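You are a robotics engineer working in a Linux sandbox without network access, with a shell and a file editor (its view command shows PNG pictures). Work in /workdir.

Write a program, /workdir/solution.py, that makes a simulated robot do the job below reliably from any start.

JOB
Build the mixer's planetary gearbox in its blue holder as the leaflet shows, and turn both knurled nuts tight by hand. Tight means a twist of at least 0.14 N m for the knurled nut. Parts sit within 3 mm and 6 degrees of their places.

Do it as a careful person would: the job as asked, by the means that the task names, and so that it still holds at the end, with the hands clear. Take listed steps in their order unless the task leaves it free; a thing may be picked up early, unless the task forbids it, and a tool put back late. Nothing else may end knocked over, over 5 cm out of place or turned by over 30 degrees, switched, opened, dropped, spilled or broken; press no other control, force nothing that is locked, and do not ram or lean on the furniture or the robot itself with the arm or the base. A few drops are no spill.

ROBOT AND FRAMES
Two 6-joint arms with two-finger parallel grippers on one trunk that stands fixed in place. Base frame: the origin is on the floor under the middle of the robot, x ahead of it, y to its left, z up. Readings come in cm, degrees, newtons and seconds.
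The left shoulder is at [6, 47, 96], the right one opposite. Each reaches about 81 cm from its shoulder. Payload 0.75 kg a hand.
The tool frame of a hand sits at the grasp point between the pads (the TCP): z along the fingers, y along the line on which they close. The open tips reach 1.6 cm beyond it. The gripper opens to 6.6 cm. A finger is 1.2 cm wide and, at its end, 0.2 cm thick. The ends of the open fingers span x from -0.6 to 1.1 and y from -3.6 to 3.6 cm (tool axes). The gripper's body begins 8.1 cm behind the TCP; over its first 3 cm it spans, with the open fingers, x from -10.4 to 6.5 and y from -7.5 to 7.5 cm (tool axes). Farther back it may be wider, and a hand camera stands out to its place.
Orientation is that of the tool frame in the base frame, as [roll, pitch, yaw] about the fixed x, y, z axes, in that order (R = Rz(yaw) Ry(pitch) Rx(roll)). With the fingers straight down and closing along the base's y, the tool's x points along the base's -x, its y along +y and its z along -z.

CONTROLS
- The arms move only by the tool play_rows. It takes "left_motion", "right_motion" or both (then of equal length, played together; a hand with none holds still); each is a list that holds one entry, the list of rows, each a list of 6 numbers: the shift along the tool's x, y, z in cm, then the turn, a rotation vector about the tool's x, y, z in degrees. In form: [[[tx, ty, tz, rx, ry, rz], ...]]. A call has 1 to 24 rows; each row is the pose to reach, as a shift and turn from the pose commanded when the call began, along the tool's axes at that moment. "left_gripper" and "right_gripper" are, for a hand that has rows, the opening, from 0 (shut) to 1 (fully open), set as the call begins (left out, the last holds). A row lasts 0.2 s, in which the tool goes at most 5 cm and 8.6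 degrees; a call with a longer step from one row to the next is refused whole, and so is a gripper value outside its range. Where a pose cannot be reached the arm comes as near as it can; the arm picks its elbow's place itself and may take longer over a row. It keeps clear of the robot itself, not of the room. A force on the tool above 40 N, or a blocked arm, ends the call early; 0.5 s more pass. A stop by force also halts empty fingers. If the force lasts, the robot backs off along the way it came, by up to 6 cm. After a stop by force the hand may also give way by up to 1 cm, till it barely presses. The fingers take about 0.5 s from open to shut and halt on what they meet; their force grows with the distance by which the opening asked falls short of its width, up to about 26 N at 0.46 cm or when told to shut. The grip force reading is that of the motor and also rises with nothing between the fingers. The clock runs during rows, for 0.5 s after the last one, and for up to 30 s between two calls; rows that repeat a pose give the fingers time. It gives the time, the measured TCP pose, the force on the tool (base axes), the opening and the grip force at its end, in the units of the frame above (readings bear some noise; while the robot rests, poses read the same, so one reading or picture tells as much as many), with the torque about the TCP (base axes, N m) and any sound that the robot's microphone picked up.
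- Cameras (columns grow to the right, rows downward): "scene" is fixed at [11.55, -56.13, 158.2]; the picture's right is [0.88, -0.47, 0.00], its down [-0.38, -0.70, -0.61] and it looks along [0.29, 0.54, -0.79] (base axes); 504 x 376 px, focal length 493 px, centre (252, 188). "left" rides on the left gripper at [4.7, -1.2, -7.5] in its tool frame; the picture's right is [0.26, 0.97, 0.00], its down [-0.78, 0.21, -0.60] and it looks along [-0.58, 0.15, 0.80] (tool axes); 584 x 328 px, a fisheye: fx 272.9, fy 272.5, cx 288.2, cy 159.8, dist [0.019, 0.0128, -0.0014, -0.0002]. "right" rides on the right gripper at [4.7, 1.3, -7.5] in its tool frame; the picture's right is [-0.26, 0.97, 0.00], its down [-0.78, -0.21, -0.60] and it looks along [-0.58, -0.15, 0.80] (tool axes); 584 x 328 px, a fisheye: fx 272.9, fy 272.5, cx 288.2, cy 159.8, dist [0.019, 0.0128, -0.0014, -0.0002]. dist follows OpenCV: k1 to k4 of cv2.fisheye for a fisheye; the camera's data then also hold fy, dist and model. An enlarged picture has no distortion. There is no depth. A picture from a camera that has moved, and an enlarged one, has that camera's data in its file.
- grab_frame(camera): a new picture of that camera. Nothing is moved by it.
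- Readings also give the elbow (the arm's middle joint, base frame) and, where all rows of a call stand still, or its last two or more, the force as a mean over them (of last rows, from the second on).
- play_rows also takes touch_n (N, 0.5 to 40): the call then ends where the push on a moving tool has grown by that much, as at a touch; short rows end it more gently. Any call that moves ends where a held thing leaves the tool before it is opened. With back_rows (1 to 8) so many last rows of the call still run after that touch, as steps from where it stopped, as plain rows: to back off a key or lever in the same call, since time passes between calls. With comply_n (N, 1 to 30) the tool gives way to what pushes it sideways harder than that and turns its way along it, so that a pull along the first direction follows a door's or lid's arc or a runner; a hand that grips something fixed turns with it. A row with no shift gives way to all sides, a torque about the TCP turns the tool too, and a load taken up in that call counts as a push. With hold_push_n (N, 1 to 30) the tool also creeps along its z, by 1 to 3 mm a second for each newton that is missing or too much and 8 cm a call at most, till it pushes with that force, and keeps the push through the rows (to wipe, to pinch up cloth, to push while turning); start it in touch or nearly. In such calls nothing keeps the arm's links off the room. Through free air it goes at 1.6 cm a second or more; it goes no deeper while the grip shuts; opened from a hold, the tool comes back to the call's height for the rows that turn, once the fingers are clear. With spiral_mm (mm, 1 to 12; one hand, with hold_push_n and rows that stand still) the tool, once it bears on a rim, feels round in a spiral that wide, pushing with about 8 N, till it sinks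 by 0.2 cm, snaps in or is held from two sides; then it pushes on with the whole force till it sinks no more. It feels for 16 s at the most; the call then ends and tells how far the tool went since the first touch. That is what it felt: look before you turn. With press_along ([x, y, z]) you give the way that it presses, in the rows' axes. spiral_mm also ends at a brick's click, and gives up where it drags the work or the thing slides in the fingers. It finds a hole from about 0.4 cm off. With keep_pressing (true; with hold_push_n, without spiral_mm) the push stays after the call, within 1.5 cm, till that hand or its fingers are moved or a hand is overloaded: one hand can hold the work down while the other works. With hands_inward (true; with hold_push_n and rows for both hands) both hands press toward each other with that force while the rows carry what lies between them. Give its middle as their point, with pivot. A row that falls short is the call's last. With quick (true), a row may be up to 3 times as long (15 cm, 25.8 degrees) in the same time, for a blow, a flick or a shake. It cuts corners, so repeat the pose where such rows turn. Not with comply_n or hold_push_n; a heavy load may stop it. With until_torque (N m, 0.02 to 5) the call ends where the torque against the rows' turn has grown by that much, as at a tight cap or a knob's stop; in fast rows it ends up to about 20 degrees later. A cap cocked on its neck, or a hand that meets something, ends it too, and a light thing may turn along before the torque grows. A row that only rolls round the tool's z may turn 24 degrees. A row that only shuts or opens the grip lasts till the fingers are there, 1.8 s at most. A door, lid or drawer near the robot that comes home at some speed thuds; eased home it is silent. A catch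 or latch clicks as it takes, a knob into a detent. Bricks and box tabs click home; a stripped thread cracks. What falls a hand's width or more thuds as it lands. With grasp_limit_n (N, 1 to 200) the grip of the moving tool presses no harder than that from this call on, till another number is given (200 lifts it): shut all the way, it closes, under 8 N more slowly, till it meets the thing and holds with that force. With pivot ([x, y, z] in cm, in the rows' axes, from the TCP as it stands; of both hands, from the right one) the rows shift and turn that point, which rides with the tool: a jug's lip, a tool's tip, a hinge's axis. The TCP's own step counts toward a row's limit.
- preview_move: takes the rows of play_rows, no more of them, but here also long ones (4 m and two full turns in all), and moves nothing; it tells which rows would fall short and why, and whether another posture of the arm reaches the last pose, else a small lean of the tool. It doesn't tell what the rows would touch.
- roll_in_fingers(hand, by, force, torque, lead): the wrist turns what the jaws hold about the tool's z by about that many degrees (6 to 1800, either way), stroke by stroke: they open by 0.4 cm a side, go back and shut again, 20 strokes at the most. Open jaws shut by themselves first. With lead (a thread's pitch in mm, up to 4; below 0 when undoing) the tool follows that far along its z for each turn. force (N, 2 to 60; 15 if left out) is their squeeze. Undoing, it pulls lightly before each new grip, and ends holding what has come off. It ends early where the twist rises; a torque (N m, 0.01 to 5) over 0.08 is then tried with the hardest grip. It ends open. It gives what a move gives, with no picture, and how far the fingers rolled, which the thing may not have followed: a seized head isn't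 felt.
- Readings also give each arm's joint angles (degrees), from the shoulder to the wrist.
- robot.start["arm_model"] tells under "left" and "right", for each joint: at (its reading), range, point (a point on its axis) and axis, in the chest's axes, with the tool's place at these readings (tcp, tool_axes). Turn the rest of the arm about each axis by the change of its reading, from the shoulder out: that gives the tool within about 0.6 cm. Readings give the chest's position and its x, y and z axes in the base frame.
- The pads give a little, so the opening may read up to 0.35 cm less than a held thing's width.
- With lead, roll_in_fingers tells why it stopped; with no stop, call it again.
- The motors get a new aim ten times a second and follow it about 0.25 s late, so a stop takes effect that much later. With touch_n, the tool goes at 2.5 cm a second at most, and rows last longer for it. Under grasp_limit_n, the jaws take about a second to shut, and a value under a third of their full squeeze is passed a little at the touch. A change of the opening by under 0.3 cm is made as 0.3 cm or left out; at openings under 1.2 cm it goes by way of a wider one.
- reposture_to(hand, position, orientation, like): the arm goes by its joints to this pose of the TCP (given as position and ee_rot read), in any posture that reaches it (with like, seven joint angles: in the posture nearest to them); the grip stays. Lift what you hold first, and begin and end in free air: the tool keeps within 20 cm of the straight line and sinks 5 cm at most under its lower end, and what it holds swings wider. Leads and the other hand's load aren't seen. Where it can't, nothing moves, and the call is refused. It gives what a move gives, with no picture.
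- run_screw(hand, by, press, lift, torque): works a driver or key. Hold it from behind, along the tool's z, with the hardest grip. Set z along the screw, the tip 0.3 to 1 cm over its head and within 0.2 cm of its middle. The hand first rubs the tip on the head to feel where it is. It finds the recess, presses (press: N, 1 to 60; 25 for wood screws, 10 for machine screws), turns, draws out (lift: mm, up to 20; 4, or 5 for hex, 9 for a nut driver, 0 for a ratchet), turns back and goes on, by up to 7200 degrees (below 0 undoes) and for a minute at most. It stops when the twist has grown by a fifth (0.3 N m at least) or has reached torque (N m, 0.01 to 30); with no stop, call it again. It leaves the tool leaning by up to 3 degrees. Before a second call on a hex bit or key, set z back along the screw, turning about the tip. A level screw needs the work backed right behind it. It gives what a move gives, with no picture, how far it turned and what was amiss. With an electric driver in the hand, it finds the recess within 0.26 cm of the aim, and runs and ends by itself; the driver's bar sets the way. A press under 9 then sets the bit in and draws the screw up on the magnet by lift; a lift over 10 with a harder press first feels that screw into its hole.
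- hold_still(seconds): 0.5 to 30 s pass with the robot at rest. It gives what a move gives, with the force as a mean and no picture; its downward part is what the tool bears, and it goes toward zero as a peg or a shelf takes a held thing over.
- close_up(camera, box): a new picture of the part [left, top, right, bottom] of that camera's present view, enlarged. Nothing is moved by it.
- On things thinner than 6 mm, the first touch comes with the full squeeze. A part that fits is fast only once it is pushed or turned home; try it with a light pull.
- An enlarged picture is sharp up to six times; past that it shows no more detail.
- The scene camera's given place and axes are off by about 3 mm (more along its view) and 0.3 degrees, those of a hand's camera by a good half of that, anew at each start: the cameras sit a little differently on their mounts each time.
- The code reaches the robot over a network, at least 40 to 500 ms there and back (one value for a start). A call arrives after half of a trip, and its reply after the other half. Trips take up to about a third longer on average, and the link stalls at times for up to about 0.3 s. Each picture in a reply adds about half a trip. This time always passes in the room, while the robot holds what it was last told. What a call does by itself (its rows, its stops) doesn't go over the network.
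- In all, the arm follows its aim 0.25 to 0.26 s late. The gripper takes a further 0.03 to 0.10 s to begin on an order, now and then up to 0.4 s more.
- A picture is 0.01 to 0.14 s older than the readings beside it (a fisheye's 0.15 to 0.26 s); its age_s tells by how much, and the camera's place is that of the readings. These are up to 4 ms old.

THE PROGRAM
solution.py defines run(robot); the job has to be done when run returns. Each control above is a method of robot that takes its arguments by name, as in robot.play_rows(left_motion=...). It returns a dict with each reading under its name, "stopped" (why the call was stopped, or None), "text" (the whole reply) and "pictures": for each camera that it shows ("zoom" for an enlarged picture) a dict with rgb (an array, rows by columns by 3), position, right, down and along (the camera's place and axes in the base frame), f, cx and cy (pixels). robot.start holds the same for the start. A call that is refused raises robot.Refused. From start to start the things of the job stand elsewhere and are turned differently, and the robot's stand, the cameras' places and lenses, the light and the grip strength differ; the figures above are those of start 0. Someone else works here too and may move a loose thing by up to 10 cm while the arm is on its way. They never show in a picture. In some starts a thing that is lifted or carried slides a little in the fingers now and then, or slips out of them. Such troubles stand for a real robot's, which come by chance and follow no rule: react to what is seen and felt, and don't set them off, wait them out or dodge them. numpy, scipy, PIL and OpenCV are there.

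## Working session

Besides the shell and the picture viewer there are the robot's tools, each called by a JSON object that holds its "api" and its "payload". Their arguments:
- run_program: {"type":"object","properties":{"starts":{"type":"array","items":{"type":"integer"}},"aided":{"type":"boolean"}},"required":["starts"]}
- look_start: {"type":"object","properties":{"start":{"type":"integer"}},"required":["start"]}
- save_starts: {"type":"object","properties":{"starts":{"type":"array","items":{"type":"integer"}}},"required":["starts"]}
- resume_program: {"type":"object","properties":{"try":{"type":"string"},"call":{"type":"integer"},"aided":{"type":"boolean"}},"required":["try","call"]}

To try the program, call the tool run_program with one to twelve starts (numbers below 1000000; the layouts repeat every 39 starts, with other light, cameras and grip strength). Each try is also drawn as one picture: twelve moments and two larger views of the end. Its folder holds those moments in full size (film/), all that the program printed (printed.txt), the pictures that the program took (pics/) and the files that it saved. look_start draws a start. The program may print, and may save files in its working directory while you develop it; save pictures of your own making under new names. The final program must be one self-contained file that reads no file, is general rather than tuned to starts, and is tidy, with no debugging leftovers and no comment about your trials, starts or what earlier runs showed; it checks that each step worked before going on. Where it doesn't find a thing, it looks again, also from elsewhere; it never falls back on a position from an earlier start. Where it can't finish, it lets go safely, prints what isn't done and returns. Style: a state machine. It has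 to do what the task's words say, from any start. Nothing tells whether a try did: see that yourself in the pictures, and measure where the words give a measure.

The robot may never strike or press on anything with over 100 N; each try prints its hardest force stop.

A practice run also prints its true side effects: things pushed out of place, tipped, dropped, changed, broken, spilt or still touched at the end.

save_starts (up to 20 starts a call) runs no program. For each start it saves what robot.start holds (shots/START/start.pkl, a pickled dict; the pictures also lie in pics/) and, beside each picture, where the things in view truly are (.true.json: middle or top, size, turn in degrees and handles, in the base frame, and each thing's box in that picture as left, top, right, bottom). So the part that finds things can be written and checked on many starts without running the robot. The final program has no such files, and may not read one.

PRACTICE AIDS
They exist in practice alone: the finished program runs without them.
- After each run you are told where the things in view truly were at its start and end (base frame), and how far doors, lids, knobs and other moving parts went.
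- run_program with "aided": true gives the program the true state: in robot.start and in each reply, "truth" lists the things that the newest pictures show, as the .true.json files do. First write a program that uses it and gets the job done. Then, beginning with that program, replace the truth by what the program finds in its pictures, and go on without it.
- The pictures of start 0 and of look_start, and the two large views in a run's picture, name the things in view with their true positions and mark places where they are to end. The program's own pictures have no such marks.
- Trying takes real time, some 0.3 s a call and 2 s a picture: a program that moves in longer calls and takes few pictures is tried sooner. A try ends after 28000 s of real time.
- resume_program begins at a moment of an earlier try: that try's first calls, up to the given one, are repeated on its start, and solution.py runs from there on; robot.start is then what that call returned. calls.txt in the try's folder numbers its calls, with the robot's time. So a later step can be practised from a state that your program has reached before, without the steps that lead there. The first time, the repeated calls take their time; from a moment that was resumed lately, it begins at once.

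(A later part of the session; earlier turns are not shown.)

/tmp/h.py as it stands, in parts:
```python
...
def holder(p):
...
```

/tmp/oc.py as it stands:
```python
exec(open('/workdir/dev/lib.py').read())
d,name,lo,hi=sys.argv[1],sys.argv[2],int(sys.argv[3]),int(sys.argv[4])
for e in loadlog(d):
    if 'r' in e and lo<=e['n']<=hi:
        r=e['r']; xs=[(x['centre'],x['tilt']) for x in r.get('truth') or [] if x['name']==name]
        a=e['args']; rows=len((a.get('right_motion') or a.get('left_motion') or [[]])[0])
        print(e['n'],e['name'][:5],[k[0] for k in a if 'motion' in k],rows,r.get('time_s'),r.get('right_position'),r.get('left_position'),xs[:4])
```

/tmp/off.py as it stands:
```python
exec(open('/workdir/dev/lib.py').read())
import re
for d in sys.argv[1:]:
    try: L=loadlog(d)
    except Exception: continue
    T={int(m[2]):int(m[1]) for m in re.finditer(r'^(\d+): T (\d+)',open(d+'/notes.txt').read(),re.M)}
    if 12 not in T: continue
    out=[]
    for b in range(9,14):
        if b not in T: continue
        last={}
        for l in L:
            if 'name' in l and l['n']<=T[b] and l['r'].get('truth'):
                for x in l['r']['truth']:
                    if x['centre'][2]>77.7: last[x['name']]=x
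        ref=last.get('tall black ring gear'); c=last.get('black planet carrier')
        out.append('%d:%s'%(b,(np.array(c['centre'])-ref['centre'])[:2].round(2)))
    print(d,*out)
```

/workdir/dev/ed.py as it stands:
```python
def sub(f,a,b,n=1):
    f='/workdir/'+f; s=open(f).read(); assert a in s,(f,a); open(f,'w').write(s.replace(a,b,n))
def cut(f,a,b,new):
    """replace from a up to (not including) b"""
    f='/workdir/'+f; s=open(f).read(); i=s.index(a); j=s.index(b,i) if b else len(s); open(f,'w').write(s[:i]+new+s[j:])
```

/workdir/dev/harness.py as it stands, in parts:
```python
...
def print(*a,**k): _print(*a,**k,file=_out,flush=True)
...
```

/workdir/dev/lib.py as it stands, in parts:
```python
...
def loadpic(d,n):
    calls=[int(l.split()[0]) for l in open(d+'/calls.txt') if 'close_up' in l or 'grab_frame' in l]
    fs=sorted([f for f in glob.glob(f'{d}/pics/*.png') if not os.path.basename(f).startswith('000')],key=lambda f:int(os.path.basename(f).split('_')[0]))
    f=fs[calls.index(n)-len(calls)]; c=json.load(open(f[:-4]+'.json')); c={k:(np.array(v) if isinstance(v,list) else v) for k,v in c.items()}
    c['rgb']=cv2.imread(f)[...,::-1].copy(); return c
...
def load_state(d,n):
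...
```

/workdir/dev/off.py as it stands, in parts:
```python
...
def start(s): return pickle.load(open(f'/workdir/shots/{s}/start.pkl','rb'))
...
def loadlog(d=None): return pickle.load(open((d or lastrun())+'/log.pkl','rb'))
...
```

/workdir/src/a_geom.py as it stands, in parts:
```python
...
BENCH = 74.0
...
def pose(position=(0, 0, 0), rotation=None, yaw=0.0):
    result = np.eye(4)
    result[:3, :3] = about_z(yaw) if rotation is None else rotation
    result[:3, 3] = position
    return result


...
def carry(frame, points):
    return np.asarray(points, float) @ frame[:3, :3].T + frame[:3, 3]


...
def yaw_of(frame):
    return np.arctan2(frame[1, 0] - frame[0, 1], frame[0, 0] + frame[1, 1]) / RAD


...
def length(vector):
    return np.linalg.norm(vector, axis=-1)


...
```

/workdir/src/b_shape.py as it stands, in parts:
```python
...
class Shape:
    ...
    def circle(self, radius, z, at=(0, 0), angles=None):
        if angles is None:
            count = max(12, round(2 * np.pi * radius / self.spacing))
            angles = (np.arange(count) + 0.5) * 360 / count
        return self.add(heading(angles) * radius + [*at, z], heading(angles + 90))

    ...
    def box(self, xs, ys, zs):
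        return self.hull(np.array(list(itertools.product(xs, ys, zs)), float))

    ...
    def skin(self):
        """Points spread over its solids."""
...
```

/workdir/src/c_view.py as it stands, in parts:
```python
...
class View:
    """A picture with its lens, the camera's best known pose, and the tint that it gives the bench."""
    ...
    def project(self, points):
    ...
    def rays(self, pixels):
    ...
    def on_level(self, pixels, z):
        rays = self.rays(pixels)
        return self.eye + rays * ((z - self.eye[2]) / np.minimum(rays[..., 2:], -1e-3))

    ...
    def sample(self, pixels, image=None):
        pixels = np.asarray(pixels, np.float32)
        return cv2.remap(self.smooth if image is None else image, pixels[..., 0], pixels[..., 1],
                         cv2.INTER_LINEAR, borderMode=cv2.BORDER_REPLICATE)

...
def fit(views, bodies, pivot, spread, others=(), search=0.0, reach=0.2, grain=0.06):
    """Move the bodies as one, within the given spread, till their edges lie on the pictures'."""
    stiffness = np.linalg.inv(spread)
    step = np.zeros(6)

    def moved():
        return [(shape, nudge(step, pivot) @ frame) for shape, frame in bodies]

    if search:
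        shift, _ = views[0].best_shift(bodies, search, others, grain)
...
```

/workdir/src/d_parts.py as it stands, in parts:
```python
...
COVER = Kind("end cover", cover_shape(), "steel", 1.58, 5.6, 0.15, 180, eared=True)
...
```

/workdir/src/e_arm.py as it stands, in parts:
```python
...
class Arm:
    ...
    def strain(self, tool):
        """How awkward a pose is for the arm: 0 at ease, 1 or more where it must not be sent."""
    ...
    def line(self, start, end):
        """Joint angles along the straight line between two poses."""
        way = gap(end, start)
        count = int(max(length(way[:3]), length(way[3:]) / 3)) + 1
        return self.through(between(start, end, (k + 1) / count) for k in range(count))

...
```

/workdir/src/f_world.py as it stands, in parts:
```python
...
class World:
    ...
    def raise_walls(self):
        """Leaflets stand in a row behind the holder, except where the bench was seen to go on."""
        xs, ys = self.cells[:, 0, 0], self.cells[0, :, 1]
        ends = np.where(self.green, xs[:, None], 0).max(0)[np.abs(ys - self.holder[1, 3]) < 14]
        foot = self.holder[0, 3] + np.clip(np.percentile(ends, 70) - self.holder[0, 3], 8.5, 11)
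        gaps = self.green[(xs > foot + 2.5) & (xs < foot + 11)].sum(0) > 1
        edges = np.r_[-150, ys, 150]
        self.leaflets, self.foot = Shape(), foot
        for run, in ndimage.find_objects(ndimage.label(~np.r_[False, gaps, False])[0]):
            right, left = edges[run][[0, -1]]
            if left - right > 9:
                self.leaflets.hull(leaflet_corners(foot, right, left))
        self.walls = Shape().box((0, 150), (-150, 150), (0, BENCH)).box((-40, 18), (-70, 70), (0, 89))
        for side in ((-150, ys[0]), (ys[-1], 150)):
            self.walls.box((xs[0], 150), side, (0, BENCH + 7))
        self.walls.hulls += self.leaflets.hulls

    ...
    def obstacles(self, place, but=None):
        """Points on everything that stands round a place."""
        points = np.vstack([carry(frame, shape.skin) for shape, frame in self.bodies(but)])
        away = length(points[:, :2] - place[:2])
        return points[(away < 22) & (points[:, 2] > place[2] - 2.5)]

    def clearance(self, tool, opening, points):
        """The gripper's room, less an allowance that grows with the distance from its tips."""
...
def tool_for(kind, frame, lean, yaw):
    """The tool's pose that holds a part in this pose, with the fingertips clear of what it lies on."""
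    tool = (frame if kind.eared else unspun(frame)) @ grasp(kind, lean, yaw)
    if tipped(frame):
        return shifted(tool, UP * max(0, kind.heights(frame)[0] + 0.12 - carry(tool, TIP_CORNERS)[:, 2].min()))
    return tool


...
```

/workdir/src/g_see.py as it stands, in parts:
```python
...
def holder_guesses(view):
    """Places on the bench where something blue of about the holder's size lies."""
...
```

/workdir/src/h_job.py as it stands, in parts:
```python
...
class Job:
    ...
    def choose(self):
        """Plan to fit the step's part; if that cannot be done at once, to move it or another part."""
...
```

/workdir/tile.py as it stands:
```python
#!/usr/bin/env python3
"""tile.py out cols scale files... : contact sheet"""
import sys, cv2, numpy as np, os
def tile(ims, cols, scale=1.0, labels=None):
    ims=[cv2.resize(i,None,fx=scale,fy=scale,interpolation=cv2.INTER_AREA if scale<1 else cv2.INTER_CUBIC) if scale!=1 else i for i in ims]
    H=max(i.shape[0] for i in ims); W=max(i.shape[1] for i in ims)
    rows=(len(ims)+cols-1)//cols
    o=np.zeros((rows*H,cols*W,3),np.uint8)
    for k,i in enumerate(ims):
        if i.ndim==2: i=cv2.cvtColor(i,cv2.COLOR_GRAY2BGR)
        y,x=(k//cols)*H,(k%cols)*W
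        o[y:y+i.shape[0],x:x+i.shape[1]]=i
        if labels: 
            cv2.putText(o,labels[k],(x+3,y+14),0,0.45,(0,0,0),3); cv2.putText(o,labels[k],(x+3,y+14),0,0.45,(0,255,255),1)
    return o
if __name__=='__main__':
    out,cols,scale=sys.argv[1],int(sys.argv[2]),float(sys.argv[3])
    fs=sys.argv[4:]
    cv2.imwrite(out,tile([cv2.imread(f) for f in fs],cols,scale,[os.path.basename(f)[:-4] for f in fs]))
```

View /workdir/runs/047_start87/film.png

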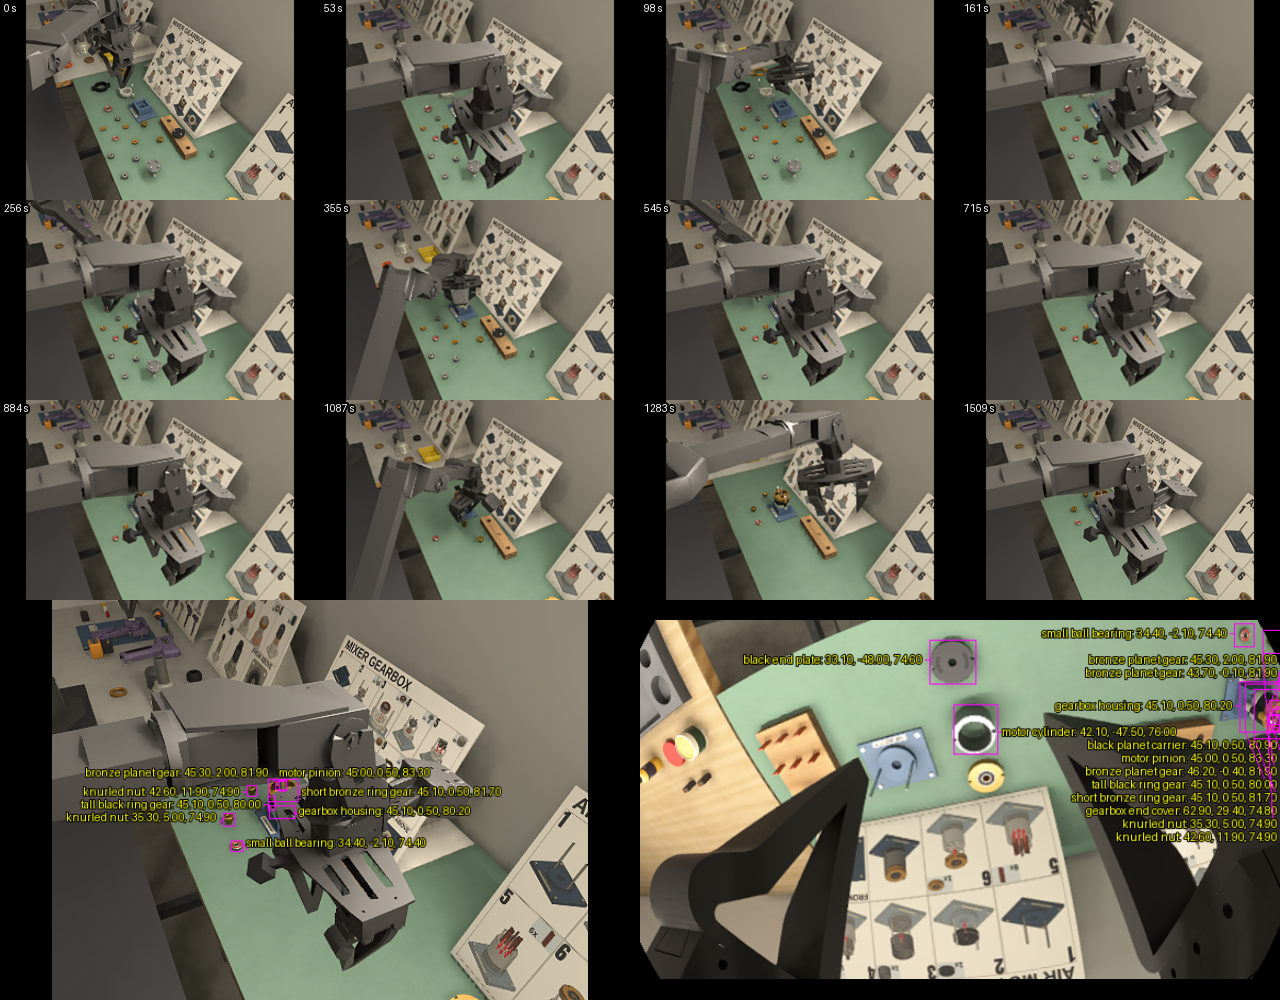

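```bash
cd /workdir; cat > /tmp/cv.py <<'P'
exec(open('/workdir/dev/lib.py').read())
for d in ('047_start87','047_start172','047_start88'):
    n=[int(f[-8:-4]) for f in sorted(glob.glob('runs/%s/state_*'%d))][14]
    j=load_state('runs/'+d,n); w=j.world
    t=[t for t in w.things if t.kind is COVER][0]
    print(d,n,'holder',w.holder[:3,3],'cover rel',t.middle-w.holder[:3,3],yaw_of(t.frame),'foot',w.foot-w.holder[0,3])
    print([ (np.round(c[:,1].min()-w.holder[1,3],1),np.round(c[:,1].max()-w.holder[1,3],1)) for c in w.leaflets.corners])
    arm=j.arms[0]; pts=w.obstacles(t.middle,t)
    for yaw in range(0,360,10):
        row=[]
        for lean in range(-50,51,10):
            tool=tool_for(COVER,t.frame,lean,yaw)
            ears = length(COVER.shape.skin[:, :2]) > COVER.width / 2 + 0.15
            p2=np.vstack([pts,carry(t.frame,COVER.shape.skin[ears])])
            s=arm.strain(tool); c=min(w.clearance(tool,x,p2) for x in (6.6,5.6))
            row.append('%5.1f'%c if s<1 else '    .')
        if any(r.strip()!='.' and float(r)>-1.5 for r in row): print('%4d'%yaw,*row)
P
python3 /tmp/cv.py; ls runs/047_start87/pics | grep left.png | head
```

```text
047_start87 748 holder [44.58  0.35 74.  ] cover rel [18.02 28.95  0.79] 72.51839773519835 foot 9.199999999999882
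[(np.float64(-150.3), np.float64(-39.0)), (np.float64(-21.8), np.float64(20.2)), (np.float64(35.0), np.float64(149.7))]
 110  -1.8  -0.6  -1.7  -2.3  -2.5  -2.7     .     .     .     .     .
 120  -1.8  -0.2  -0.6  -2.0  -2.5  -3.0     .     .     .     .     .
 130  -1.8  -1.3  -1.4  -1.6  -2.4     .     .     .     .     .     .
 170     .     .     .  -3.0  -1.2     .     .     .     .     .     .
 280     .     .     .     .     .     .  -2.3  -2.2  -2.4     .  -1.4
 290     .     .     .     .     .     .  -2.6  -2.4  -2.2  -0.8  -0.7
 300     .     .     .     .     .     .  -2.7  -2.3  -1.1  -0.4  -0.4
 310     .     .     .     .     .     .  -2.7  -1.4  -1.7  -1.6  -1.7
047_start172 755 holder [44.72  5.68 74.  ] cover rel [16.55 28.99  0.79] 87.49516559687196 foot 9.59999999999988
[(np.float64(-155.7), np.float64(-39.0)), (np.float64(-21.0), np.float64(21.4)), (np.float64(35.0), np.float64(144.3))]
  20  -8.3  -6.4  -5.9  -5.0  -3.2  -1.2  -1.4     .     .     .     .
  90     .     .  -0.8  -2.1  -2.3  -2.4     .     .     .     .     .
 100  -1.8  -0.4  -0.9  -1.0  -2.5  -2.7     .     .     .     .     .
 110  -1.8  -1.3  -0.9  -1.0  -1.3  -2.8     .     .     .     .     .
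 120  -1.8  -1.5  -1.0  -0.8  -1.3  -1.8  -3.0     .     .     .     .
 270     .     .     .     .     .  -2.4  -2.3  -2.3  -1.1     .     .
 280     .     .     .     .     .  -3.0  -2.6  -1.5  -0.9  -0.6  -0.5
 290     .     .     .     .     .  -3.2  -1.9  -0.9  -0.7  -1.3  -0.5
 300     .     .     .     .     .  -3.1  -2.0  -1.4  -1.0  -1.2  -1.8
047_start88 732 holder [55.67 -3.53 74.  ] cover rel [14.2  28.46  0.79] 151.7984612785723 foot 9.999999999999872
[(np.float64(-146.5), np.float64(-39.0)), (np.float64(-20.6), np.float64(21.4)), (np.float64(35.8), np.float64(153.5))]
   0     .  -0.8  -0.9     .     .     .     .     .     .     .     .
  20     .  -0.1  -0.1     .     .     .     .     .     .     .     .
  30  -1.8   0.1   0.2     .     .     .     .     .     .     .     .
  40  -1.8  -0.1     .     .     .     .     .     .     .     .     .
 170     .     .     .     .     .     .     .     .  -0.6  -1.1  -1.4
 180     .     .     .     .     .     .     .     .  -0.6  -0.9     .
 190     .     .     .     .     .     .     .     .  -0.5  -0.2     .
 200     .     .     .     .     .     .     .     .  -0.1  -0.1     .
 210     .     .     .     .     .     .     .     .   0.2   0.2   0.1
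 220     .     .     .     .     .     .     .     .     .   0.2  -0.1
000_left.png
086_left.png
097_left.png
103_left.png
109_left.png
322_left.png
949_left.png
958_left.png
965_left.png
975_left.png
```

```bash
cd /workdir; python3 - <<'P'
exec(open('/workdir/dev/lib.py').read())
d='runs/047_start87'
L=loadlog(d); j=load_state(d,748); w=j.world
ims=[]
for l in L:
    if 'view' in l and l['meta'].get('model')=='fisheye' and 60<l['view']<100 and l['frame'][1,3]>15:
        v=View(loadpic(d,l['view']),l['frame']); im=cv2.resize(v.rgb,None,fx=2,fy=2,interpolation=cv2.INTER_CUBIC)
        for c in w.leaflets.corners:
            for a,b in itertools.combinations(c,2):
                if np.sum(np.abs(a-b)>1e-6)==3: continue
                P=np.linspace(a,b,400); P=P[(np.abs(P[:,1]-25)<35)]
                for u in v.project(P): cv2.circle(im,tuple(np.round(u*2+.5).astype(int).tolist()),1,(255,0,0),-1)
        ims.append(im); print(l['view'],l['frame'][:3,3])
cv2.imwrite('v/a.png',np.vstack(ims)[...,::-1])
P
```

```text
82 [ 56.74  31.24 103.78]
88 [ 39.13  28.77 104.2 ]
```

View /workdir/v/a.png

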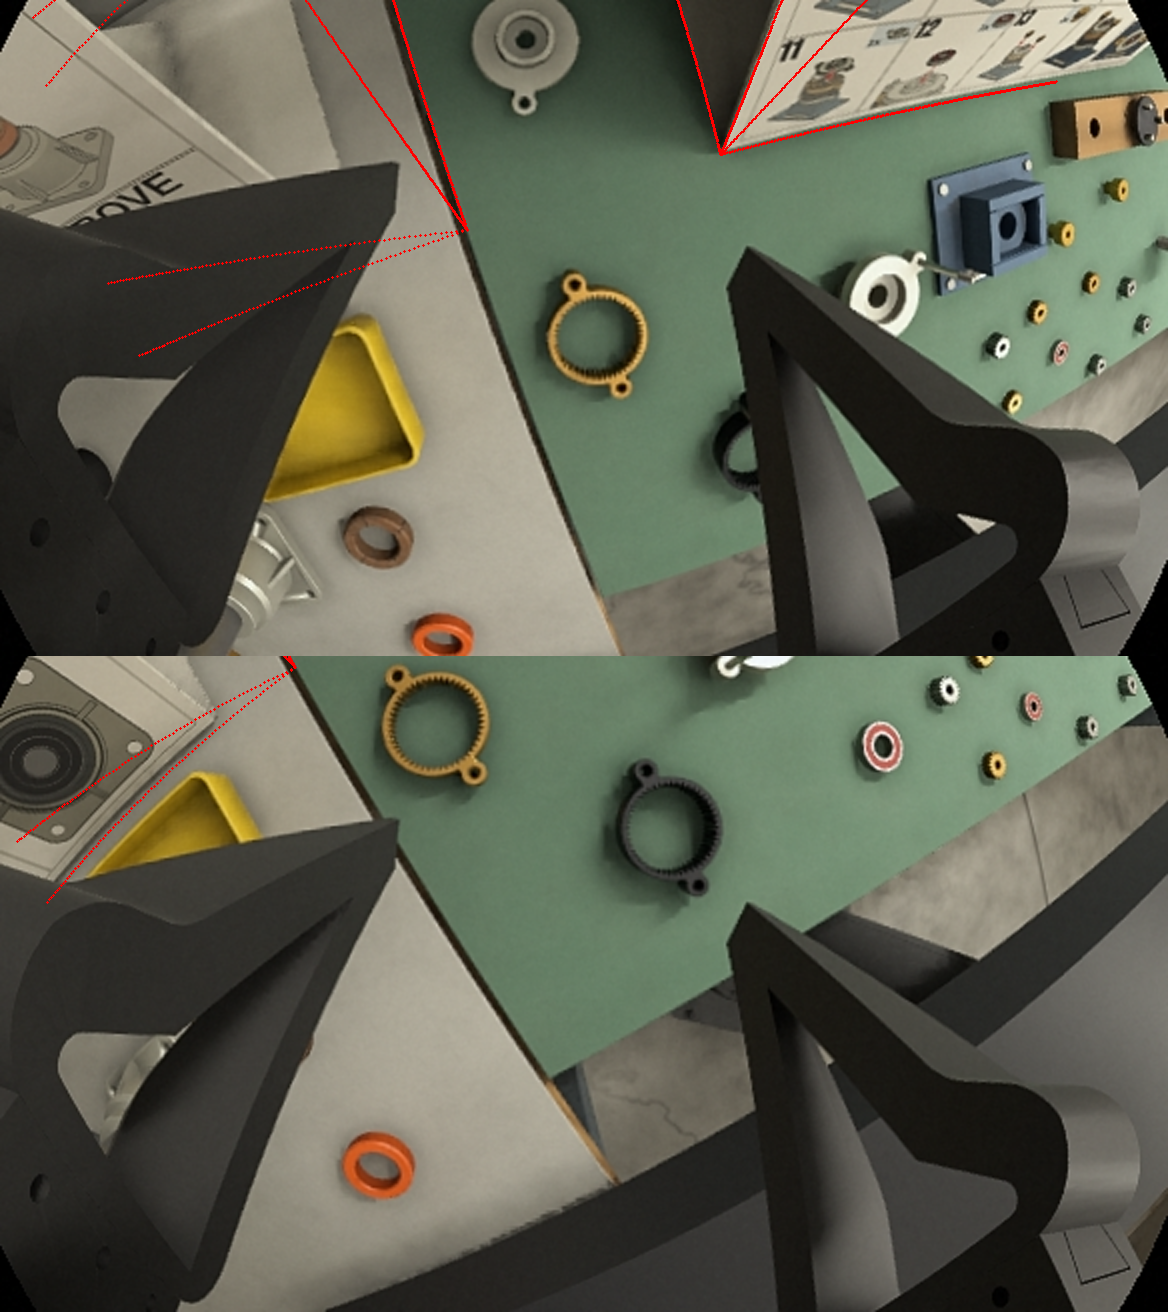

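```bash
cd /workdir; python3 - <<'P'
exec(open('/workdir/dev/lib.py').read())
d='runs/047_start87'
L=loadlog(d); j=load_state(d,748); w=j.world
V={l['view']:View(loadpic(d,l['view']),l['frame']) for l in L if 'view' in l and l['view'] in (82,88) and l['meta'].get('model')=='fisheye'}
H=w.holder[:3,3]
print('corner',V[88].on_level(np.array([106.5,31]),BENCH)-H,'foot right',V[88].on_level(np.array([25,112]),BENCH)-H)
print('base',V[82].on_level(np.array([169,83]),BENCH)-H,V[82].on_level(np.array([146,0]),BENCH)-H)
n=np.array([27,0,-15.]); p0=np.array([w.foot,0,BENCH])
for v,px in ((82,(42,0)),(82,(90,45)),(82,(137,89)),(88,(85,0)),(88,(106,30))):
    r=V[v].rays(np.array(px,float)); e=V[v].eye; print(v,px,e+r*((p0-e)@n)/(r@n)-H)
print('tray',[V[82].on_level(np.array(p,float),BENCH+2.5)-H for p in ((184,158),(211,220))])
P
python3 - <<'P'
import cv2,glob
ims=[]
for s in (0,9,10,16,13,4):
    f=glob.glob('/workdir/shots/%d/pics/*scene.png'%s)[0]; ims.append(cv2.resize(cv2.imread(f)[0:200,150:450],None,fx=2,fy=2,interpolation=cv2.INTER_CUBIC))
import numpy as np
cv2.imwrite('/workdir/v/a.png',np.vstack([np.hstack(ims[:3]),np.hstack(ims[3:])]))
P
```

```text
corner [ 9.9 40.8 -0. ] foot right [10.1  58.11 -0.  ]
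base [14.93 40.69 -0.  ] [25.01 40.43 -0.  ]
82 (42, 0) [19.66 39.57 18.82]
82 (90, 45) [17.58 39.75 15.08]
82 (137, 89) [14.57 40.16  9.66]
88 (85, 0) [11.99 39.28  5.02]
88 (106, 30) [ 9.64 40.47  0.79]
tray [array([ 6.83, 41.21,  2.5 ]), array([-0.98, 41.24,  2.5 ])]
```

View /workdir/v/a.png

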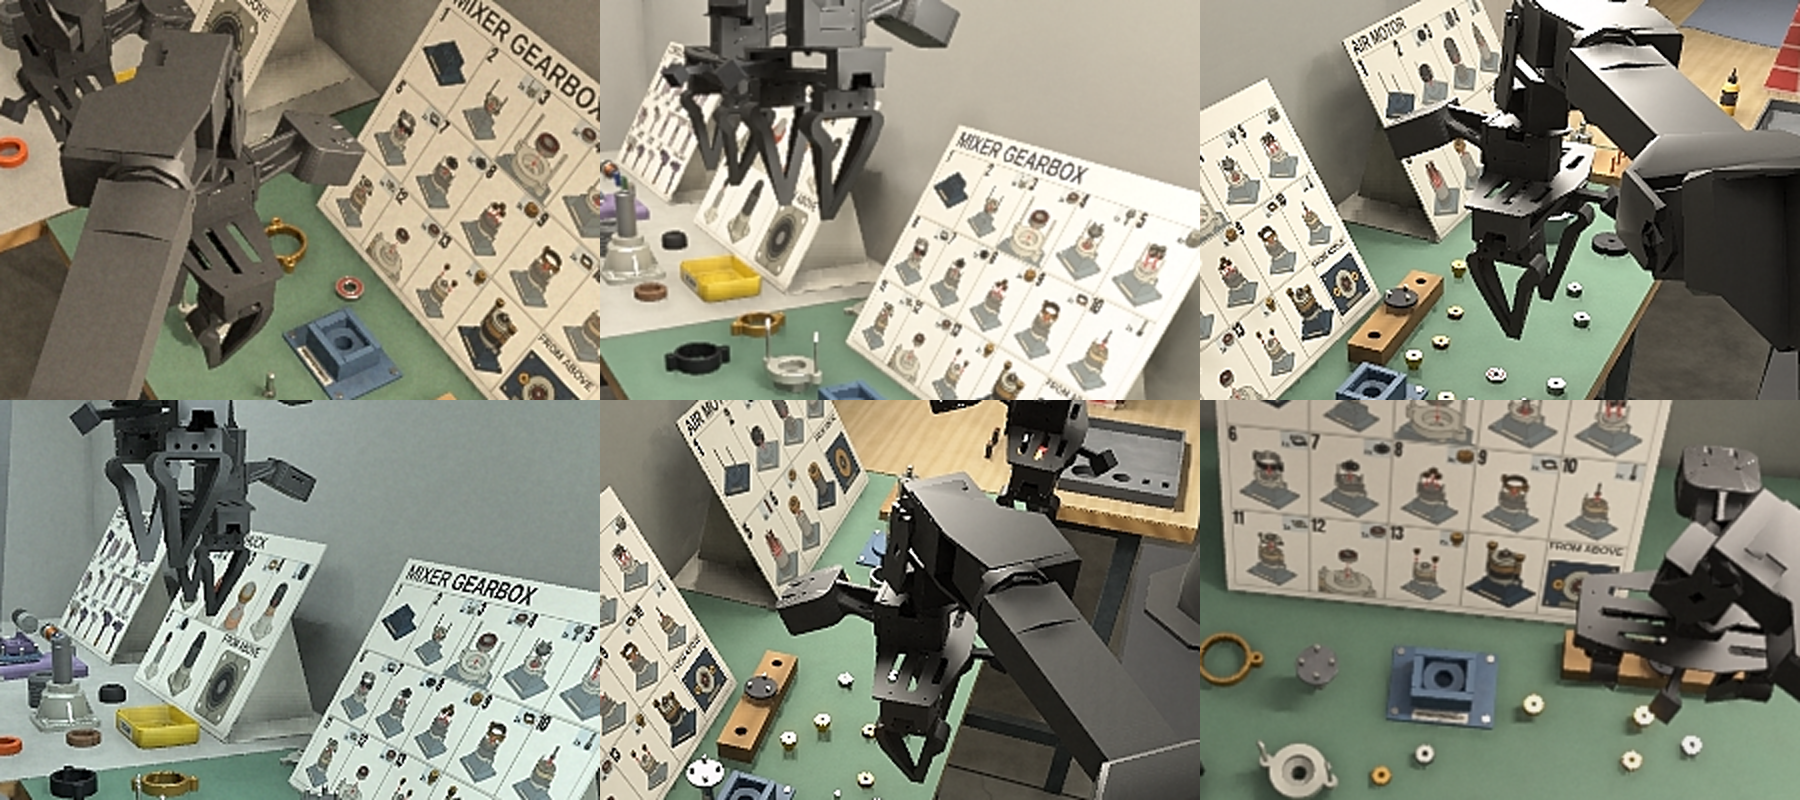

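```bash
cd /workdir; python3 - <<'P'
exec(open('/workdir/dev/lib.py').read())
import pickle
ims=[]
for s,h in ((0,None),(16,None),(4,None)):
    st=pickle.load(open('shots/%d/start.pkl'%s,'rb')); v=View(st['pictures']['scene'])
    H=holder_guesses(v)[0][:3,3]; print(s,H)
    X,Y=np.meshgrid(np.arange(45,-25,-.15),np.arange(60,-60,-.15),indexing='ij')
    P=np.stack([X+H[0],Y+H[1],0*X+BENCH],-1); im=np.ascontiguousarray(v.sample(v.project(P)).clip(0,255).astype(np.uint8))
    for x in (10,20,25,30,35): cv2.line(im,(0,int((45-x)/.15)),(800,int((45-x)/.15)),(255,0,0),1); cv2.putText(im,str(x),(2,int((45-x)/.15)),0,.5,(255,0,0),1)
    ims.append(im[:330])
cv2.imwrite('v/a.png',np.vstack(ims)[...,::-1])
P
python3 - <<'P'
import pickle,glob,json,numpy as np
for s in range(20):
    T=[]
    for f in glob.glob('/workdir/shots/%d/pics/*.true.json'%s):
        t=json.load(open(f)); T+=t if isinstance(t,list) else t.get('things',[])
    c=[x for x in T if x['name']=='gearbox end cover']
    if c: print(s,c[0]['centre'],c[0]['yaw'],end='; ')
P
```

```text
0 [56.25 -5.12 74.  ]
16 [45.18  5.02 74.  ]
4 [45.38  5.69 74.  ]
0 [64.3, 27.4, 74.8] 60.0; 1 [53.7, 24.8, 74.8] 125.0; 2 [59.2, 29.8, 74.8] -164.0; 3 [60.8, 38.0, 74.8] -94.0; 4 [57.5, 37.3, 74.8] 164.0; 5 [55.7, 27.5, 74.8] -5.0; 6 [48.6, 14.8, 74.8] -139.0; 7 [56.4, 28.2, 74.8] 127.0; 8 [58.3, 30.2, 74.8] 179.0; 9 [62.9, 29.4, 74.8] -17.0; 10 [69.8, 23.6, 74.8] -119.0; 11 [42.2, 28.8, 74.8] -131.0; 12 [45.7, 33.9, 74.8] -93.0; 13 [67.1, 28.8, 74.8] 99.0; 14 [51.7, 42.1, 74.8] -41.0; 15 [59.7, 33.1, 74.8] -86.0; 16 [61.7, 34.2, 74.8] -2.0; 17 [62.2, 22.2, 74.8] 57.0; 18 [53.8, 33.5, 74.8] -6.0; 19 [57.9, 21.7, 74.8] -165.0; 
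```

View /workdir/v/a.png

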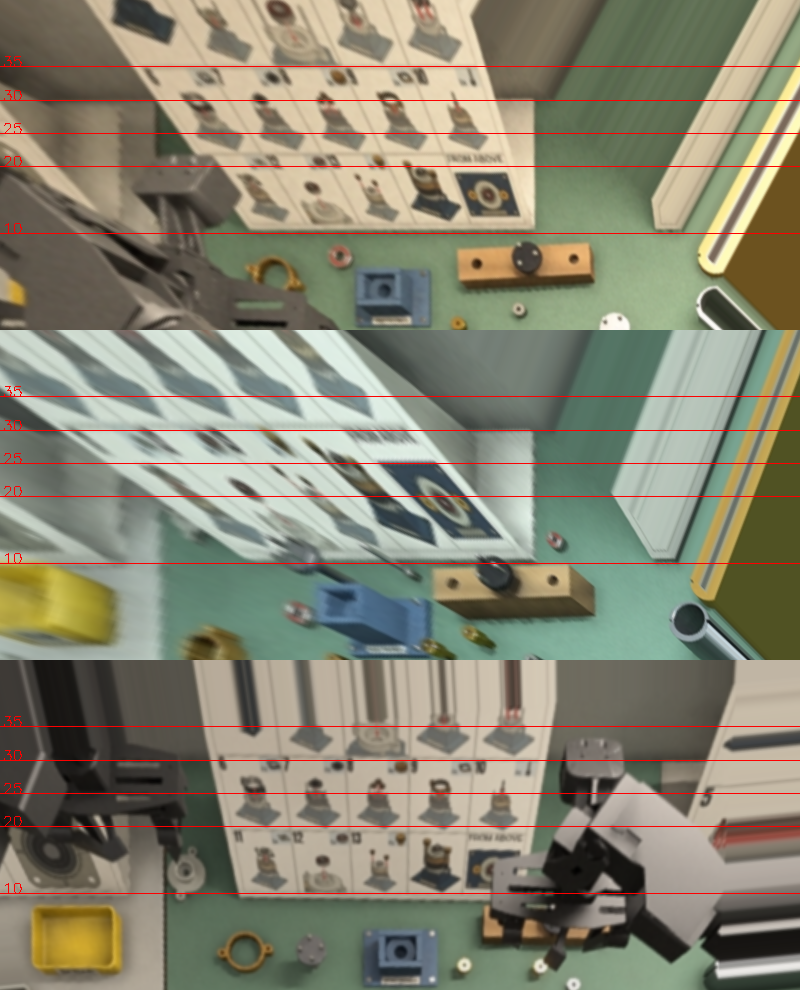

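```bash
cd /workdir; python3 - <<'P'
exec(open('dev/ed.py').read())
sub('src/f_world.py','''        """Leaflets stand in a row behind the holder, except where the bench was seen to go on."""''','''        """Leaflets stand in a row behind the holder, except where the bench was seen to go on, and for
        a few cm beyond its end. A wall is behind them."""''')
sub('src/f_world.py','''        edges = np.r_[-150, ys, 150]
''','''        gaps = ndimage.binary_dilation(gaps, iterations=12, mask=~self.green.any(0))
        edges = np.r_[-150, ys, 150]
''')
sub('src/f_world.py','''        for side in ((-150, ys[0]), (ys[-1], 150)):
''','''        self.walls.box((foot + 19.5, 150), (-150, 150), (0, 200))
        for side in ((-150, ys[0]), (ys[-1], 150)):
''')
P
cat > /tmp/sw.py <<'P'
exec(open('/workdir/dev/lib.py').read())
import time, multiprocessing as mp
runs=['047_start87','047_start172','047_start88','047_start89','047_start91','047_start96','042_start47','042_start54','042_start43','042_start58']
def one(k):
    rng=np.random.default_rng(k); d=runs[k%len(runs)]
    n=[int(f[-8:-4]) for f in sorted(glob.glob('runs/%s/state_*'%d))][14]
    j=load_state('runs/'+d,n); w=j.world; w.raise_walls(); j.setbacks=0; j.failed=[]
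    t=[t for t in w.things if t.kind is COVER][0]
    rel=np.array([rng.uniform(9,20),rng.uniform(25.5,31),0]); yaw=rng.uniform(0,180)
    t.frame=pose(w.holder[:3,3]+rel,yaw=yaw); t0=time.time()
    try: j.choose(); p=j.plan
    except Trouble: p=None
    ok=p is not None and p.thing is t
    return '%s %s rel %s yaw %3d %s'%('ok  ' if ok else 'NONE',w.holder[:2,3].round(),rel[:2].round(),yaw,'%s lean %d cost %.1f'%('fit' if p.fits else 'aside',p.lean,p.cost) if ok else '')
with mp.Pool(os.cpu_count()) as P: R=P.map(one,range(int(sys.argv[1])))
print('\n'.join(sorted(r for r in R if r.startswith('NONE')))); print(sum(r.startswith('ok') for r in R),len(R)); print('\n'.join([r for r in R if r.startswith('ok')][:12]))
P
nproc; time python3 /tmp/sw.py 80
```

```text
2
NONE [ 45. -10.] rel [15. 30.] yaw  21 
NONE [ 45. -10.] rel [19. 26.] yaw 166 
NONE [ 45. -10.] rel [19. 27.] yaw 108 
NONE [45.  0.] rel [20. 27.] yaw 149 
NONE [45.  6.] rel [15. 31.] yaw  25 
NONE [45.  6.] rel [18. 29.] yaw 127 
NONE [45.  6.] rel [19. 26.] yaw 121 
NONE [45.  6.] rel [19. 27.] yaw  45 
NONE [45.  6.] rel [19. 30.] yaw  22 
NONE [46.  6.] rel [12. 30.] yaw  43 
NONE [46.  6.] rel [13. 29.] yaw  50 
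NONE [46.  6.] rel [13. 29.] yaw  92 
NONE [46.  6.] rel [13. 31.] yaw  57 
NONE [46.  6.] rel [14. 27.] yaw 129 
NONE [46.  6.] rel [14. 30.] yaw 121 
NONE [46.  6.] rel [14. 31.] yaw  93 
NONE [46.  6.] rel [18. 30.] yaw 137 
NONE [50.  1.] rel [17. 26.] yaw 176 
NONE [50.  1.] rel [18. 31.] yaw 122 
NONE [50.  1.] rel [19. 26.] yaw  49 
NONE [50.  1.] rel [19. 29.] yaw  13 
NONE [50.  6.] rel [17. 27.] yaw  21 
NONE [50.  6.] rel [17. 29.] yaw  12 
NONE [50.  6.] rel [17. 30.] yaw  83 
NONE [50.  6.] rel [18. 26.] yaw 100 
NONE [50.  6.] rel [18. 29.] yaw  43 
NONE [55.  1.] rel [19. 28.] yaw 175 
NONE [56. -4.] rel [18. 26.] yaw  41 
NONE [56. -4.] rel [18. 28.] yaw 154 
51 80
ok   [45.  0.] rel [16. 27.] yaw   7 fit lean -20 cost 0.9
ok   [56. -4.] rel [12. 27.] yaw 146 aside lean -30 cost 3.2
ok   [50.  0.] rel [10. 27.] yaw 144 fit lean 20 cost 2.2
ok   [51.  6.] rel [18. 30.] yaw  92 fit lean -25 cost 0.6
ok   [50.  1.] rel [15. 27.] yaw  66 aside lean -15 cost 5.4
ok   [50.  6.] rel [16. 30.] yaw 139 fit lean -35 cost 4.2
ok   [45.  6.] rel [10. 28.] yaw 108 fit lean -15 cost 0.3
ok   [56. -4.] rel [12. 31.] yaw  34 aside lean -20 cost 4.3
ok   [50.  0.] rel [19. 30.] yaw 145 aside lean -30 cost 5.2
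ok   [55.  1.] rel [18. 27.] yaw 126 aside lean -40 cost 6.6
ok   [51.  6.] rel [17. 30.] yaw  61 fit lean -20 cost 0.4
ok   [50.  1.] rel [15. 28.] yaw  16 aside lean -15 cost 5.6
real	2m32.316s
user	4m33.524s
sys	0m0.470s
```

```bash
cd /workdir; python3 /tmp/oc.py runs/047_start84 "gearbox housing" 150 174 | cut -c1-150; sed -n '/^138: ==/,/^173: lacking/p' runs/047_start84/notes.txt | grep -v "turned" | cut -c1-250; python3 tile.py v/a.png 3 0.65 runs/047_start84/dbg_015[5-9].jpg runs/047_start84/dbg_016*.jpg runs/047_start84/dbg_017[0-3].jpg
```

```text
150 play_ ['r'] 2 285.9 [34.95, 2.48, 77.46] [29.19, 46.94, 104.18] [([35.3, 2.5, 77.8], 0)]
151 play_ ['r'] 1 287.6 [35.04, 2.46, 77.32] [29.19, 46.94, 104.18] [([35.3, 2.5, 77.8], 0)]
152 play_ ['r'] 1 289.0 [35.01, 2.45, 77.33] [29.19, 46.94, 104.18] [([35.2, 2.5, 77.8], 0)]
153 play_ ['r'] 8 291.4 [34.96, 2.5, 78.12] [29.19, 46.94, 104.18] [([35.2, 2.5, 78.5], 0)]
154 play_ ['r'] 7 293.4 [34.93, 2.26, 81.72] [29.19, 46.94, 104.18] [([35.2, 2.3, 82.2], 1)]
155 close [] 0 None None None [([35.2, 2.3, 82.2], 1)]
156 play_ ['r'] 24 299.3 [43.77, -2.31, 90.82] [29.19, 46.94, 104.18] [([43.4, -2.4, 91.1], 22)]
157 play_ ['r'] 24 304.9 [50.07, -9.81, 86.09] [29.19, 46.94, 104.18] [([50.1, -9.5, 86.5], 1)]
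158 close [] 0 None None None [([50.1, -9.5, 86.5], 1)]
159 play_ ['r'] 10 308.0 [50.26, -9.65, 82.42] [29.19, 46.94, 104.18] [([49.6, -9.5, 80.7], 19)]
160 play_ ['r'] 2 309.0 [50.24, -9.69, 82.14] [29.19, 46.94, 104.18] [([49.6, -9.5, 80.7], 19)]
161 play_ ['r'] 1 309.9 [50.23, -9.69, 82.13] [29.19, 46.94, 104.18] [([49.6, -9.5, 80.7], 19)]
162 play_ ['r'] 1 311.4 [50.14, -9.76, 82.06] [29.19, 46.94, 104.18] [([49.6, -9.5, 80.7], 19)]
163 play_ ['r'] 8 313.7 [50.21, -9.61, 83.89] [29.19, 46.94, 104.18] [([49.6, -9.5, 80.7], 19)]
164 play_ ['r'] 8 316.0 [50.04, -9.77, 87.59] [29.19, 46.94, 104.18] [([49.6, -9.5, 80.7], 19)]
165 close [] 0 None None None [([49.6, -9.5, 80.7], 19)]
166 play_ ['r'] 24 322.2 [49.9, -10.36, 90.61] [29.19, 46.94, 104.19] [([49.6, -9.5, 80.7], 19)]
167 play_ ['r'] 24 327.8 [49.04, -11.33, 93.51] [29.19, 46.94, 104.19] [([49.6, -9.5, 80.7], 19)]
168 play_ ['r'] 1 328.7 [49.05, -11.27, 93.56] [29.19, 46.94, 104.19] [([49.6, -9.5, 80.7], 19)]
169 close [] 0 None None None [([49.6, -9.5, 80.7], 19)]
170 play_ ['r'] 24 335.0 [48.65, -12.06, 93.04] [29.19, 46.94, 104.19] [([49.6, -9.5, 80.7], 19)]
171 close [] 0 None None None [([49.6, -9.5, 80.7], 19)]
172 play_ ['r'] 16 339.6 [47.16, -8.53, 92.89] [29.19, 46.94, 104.19] [([49.6, -9.5, 80.7], 19)]
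173 close [] 0 None None None [([49.6, -9.5, 80.7], 19)]
174 play_ ['r'] 24 351.4 [51.81, -11.33, 95.43] [29.19, 46.94, 104.19] [([49.6, -9.5, 80.7], 19)]
138: == housing right -10 80 260 0.26  [35.68  2.27 77.75] 0.00
141: locate housing 0.65 [ 0.03  0.24  0.03  0.03 -0.04  0.32]
144: locate housing 0.68 [-0.06  0.01 -0.03 -0.    0.06  0.  ]
152: opening 5.52 [-0.05  0.09  0.05  1.44  0.55  0.08]
155: grip 0.63 [-0.14  0.08  0.06  0.83  0.01 -0.06]
158: gearbox 0.68 56 [-0.02  0.04 -0.02  0.12 -0.14 -0.01]
158: grip 0.69 [-0.02  0.01  0.02  0.09  0.08 -0.4 ]
158: seen [ 0.03  0.03 -6.31  0.16 -0.46  0.85] over entry 5.11
160: !! play_rows ['stopped in row 1 (right hand): the held thing left the tool; the commanded pose is now the measured one']
insert: stopped in row 1 (right hand): the held thing left the tool; the commanded pose is now the measured one
165: gearbox 0.71 103 [0.04 0.03 0.01 0.07 0.06 0.04]
165: placed 0.38 [ 0.15 -0.02  0.3  -0.34 -0.15  0.65]
169: gearbox 0.70 174 [ 0.19  0.05  0.07  0.03 -0.08 -0.01]
169: placed 0.32 [ 0.16  0.03  0.25  0.81 -0.33 -1.58]
171: gearbox 0.79 239 [ 0.05 -0.23 -0.06  0.06  0.13 -0.11]
171: placed 0.24 [ 0.12 -0.    0.77  0.4  -0.24 -1.14]
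173: gearbox 0.79 241 [-0.1  -0.11 -0.01  0.27  0.13 -0.01]
173: placed 0.21 [ 0.31 -0.08  0.22  0.33 -0.13  0.35]
173: caught 0.37 [  0.68   0.09   0.65   4.06 -14.69  -3.39]
check: the housing does not sit in its place
173: lacking ['housing']
```

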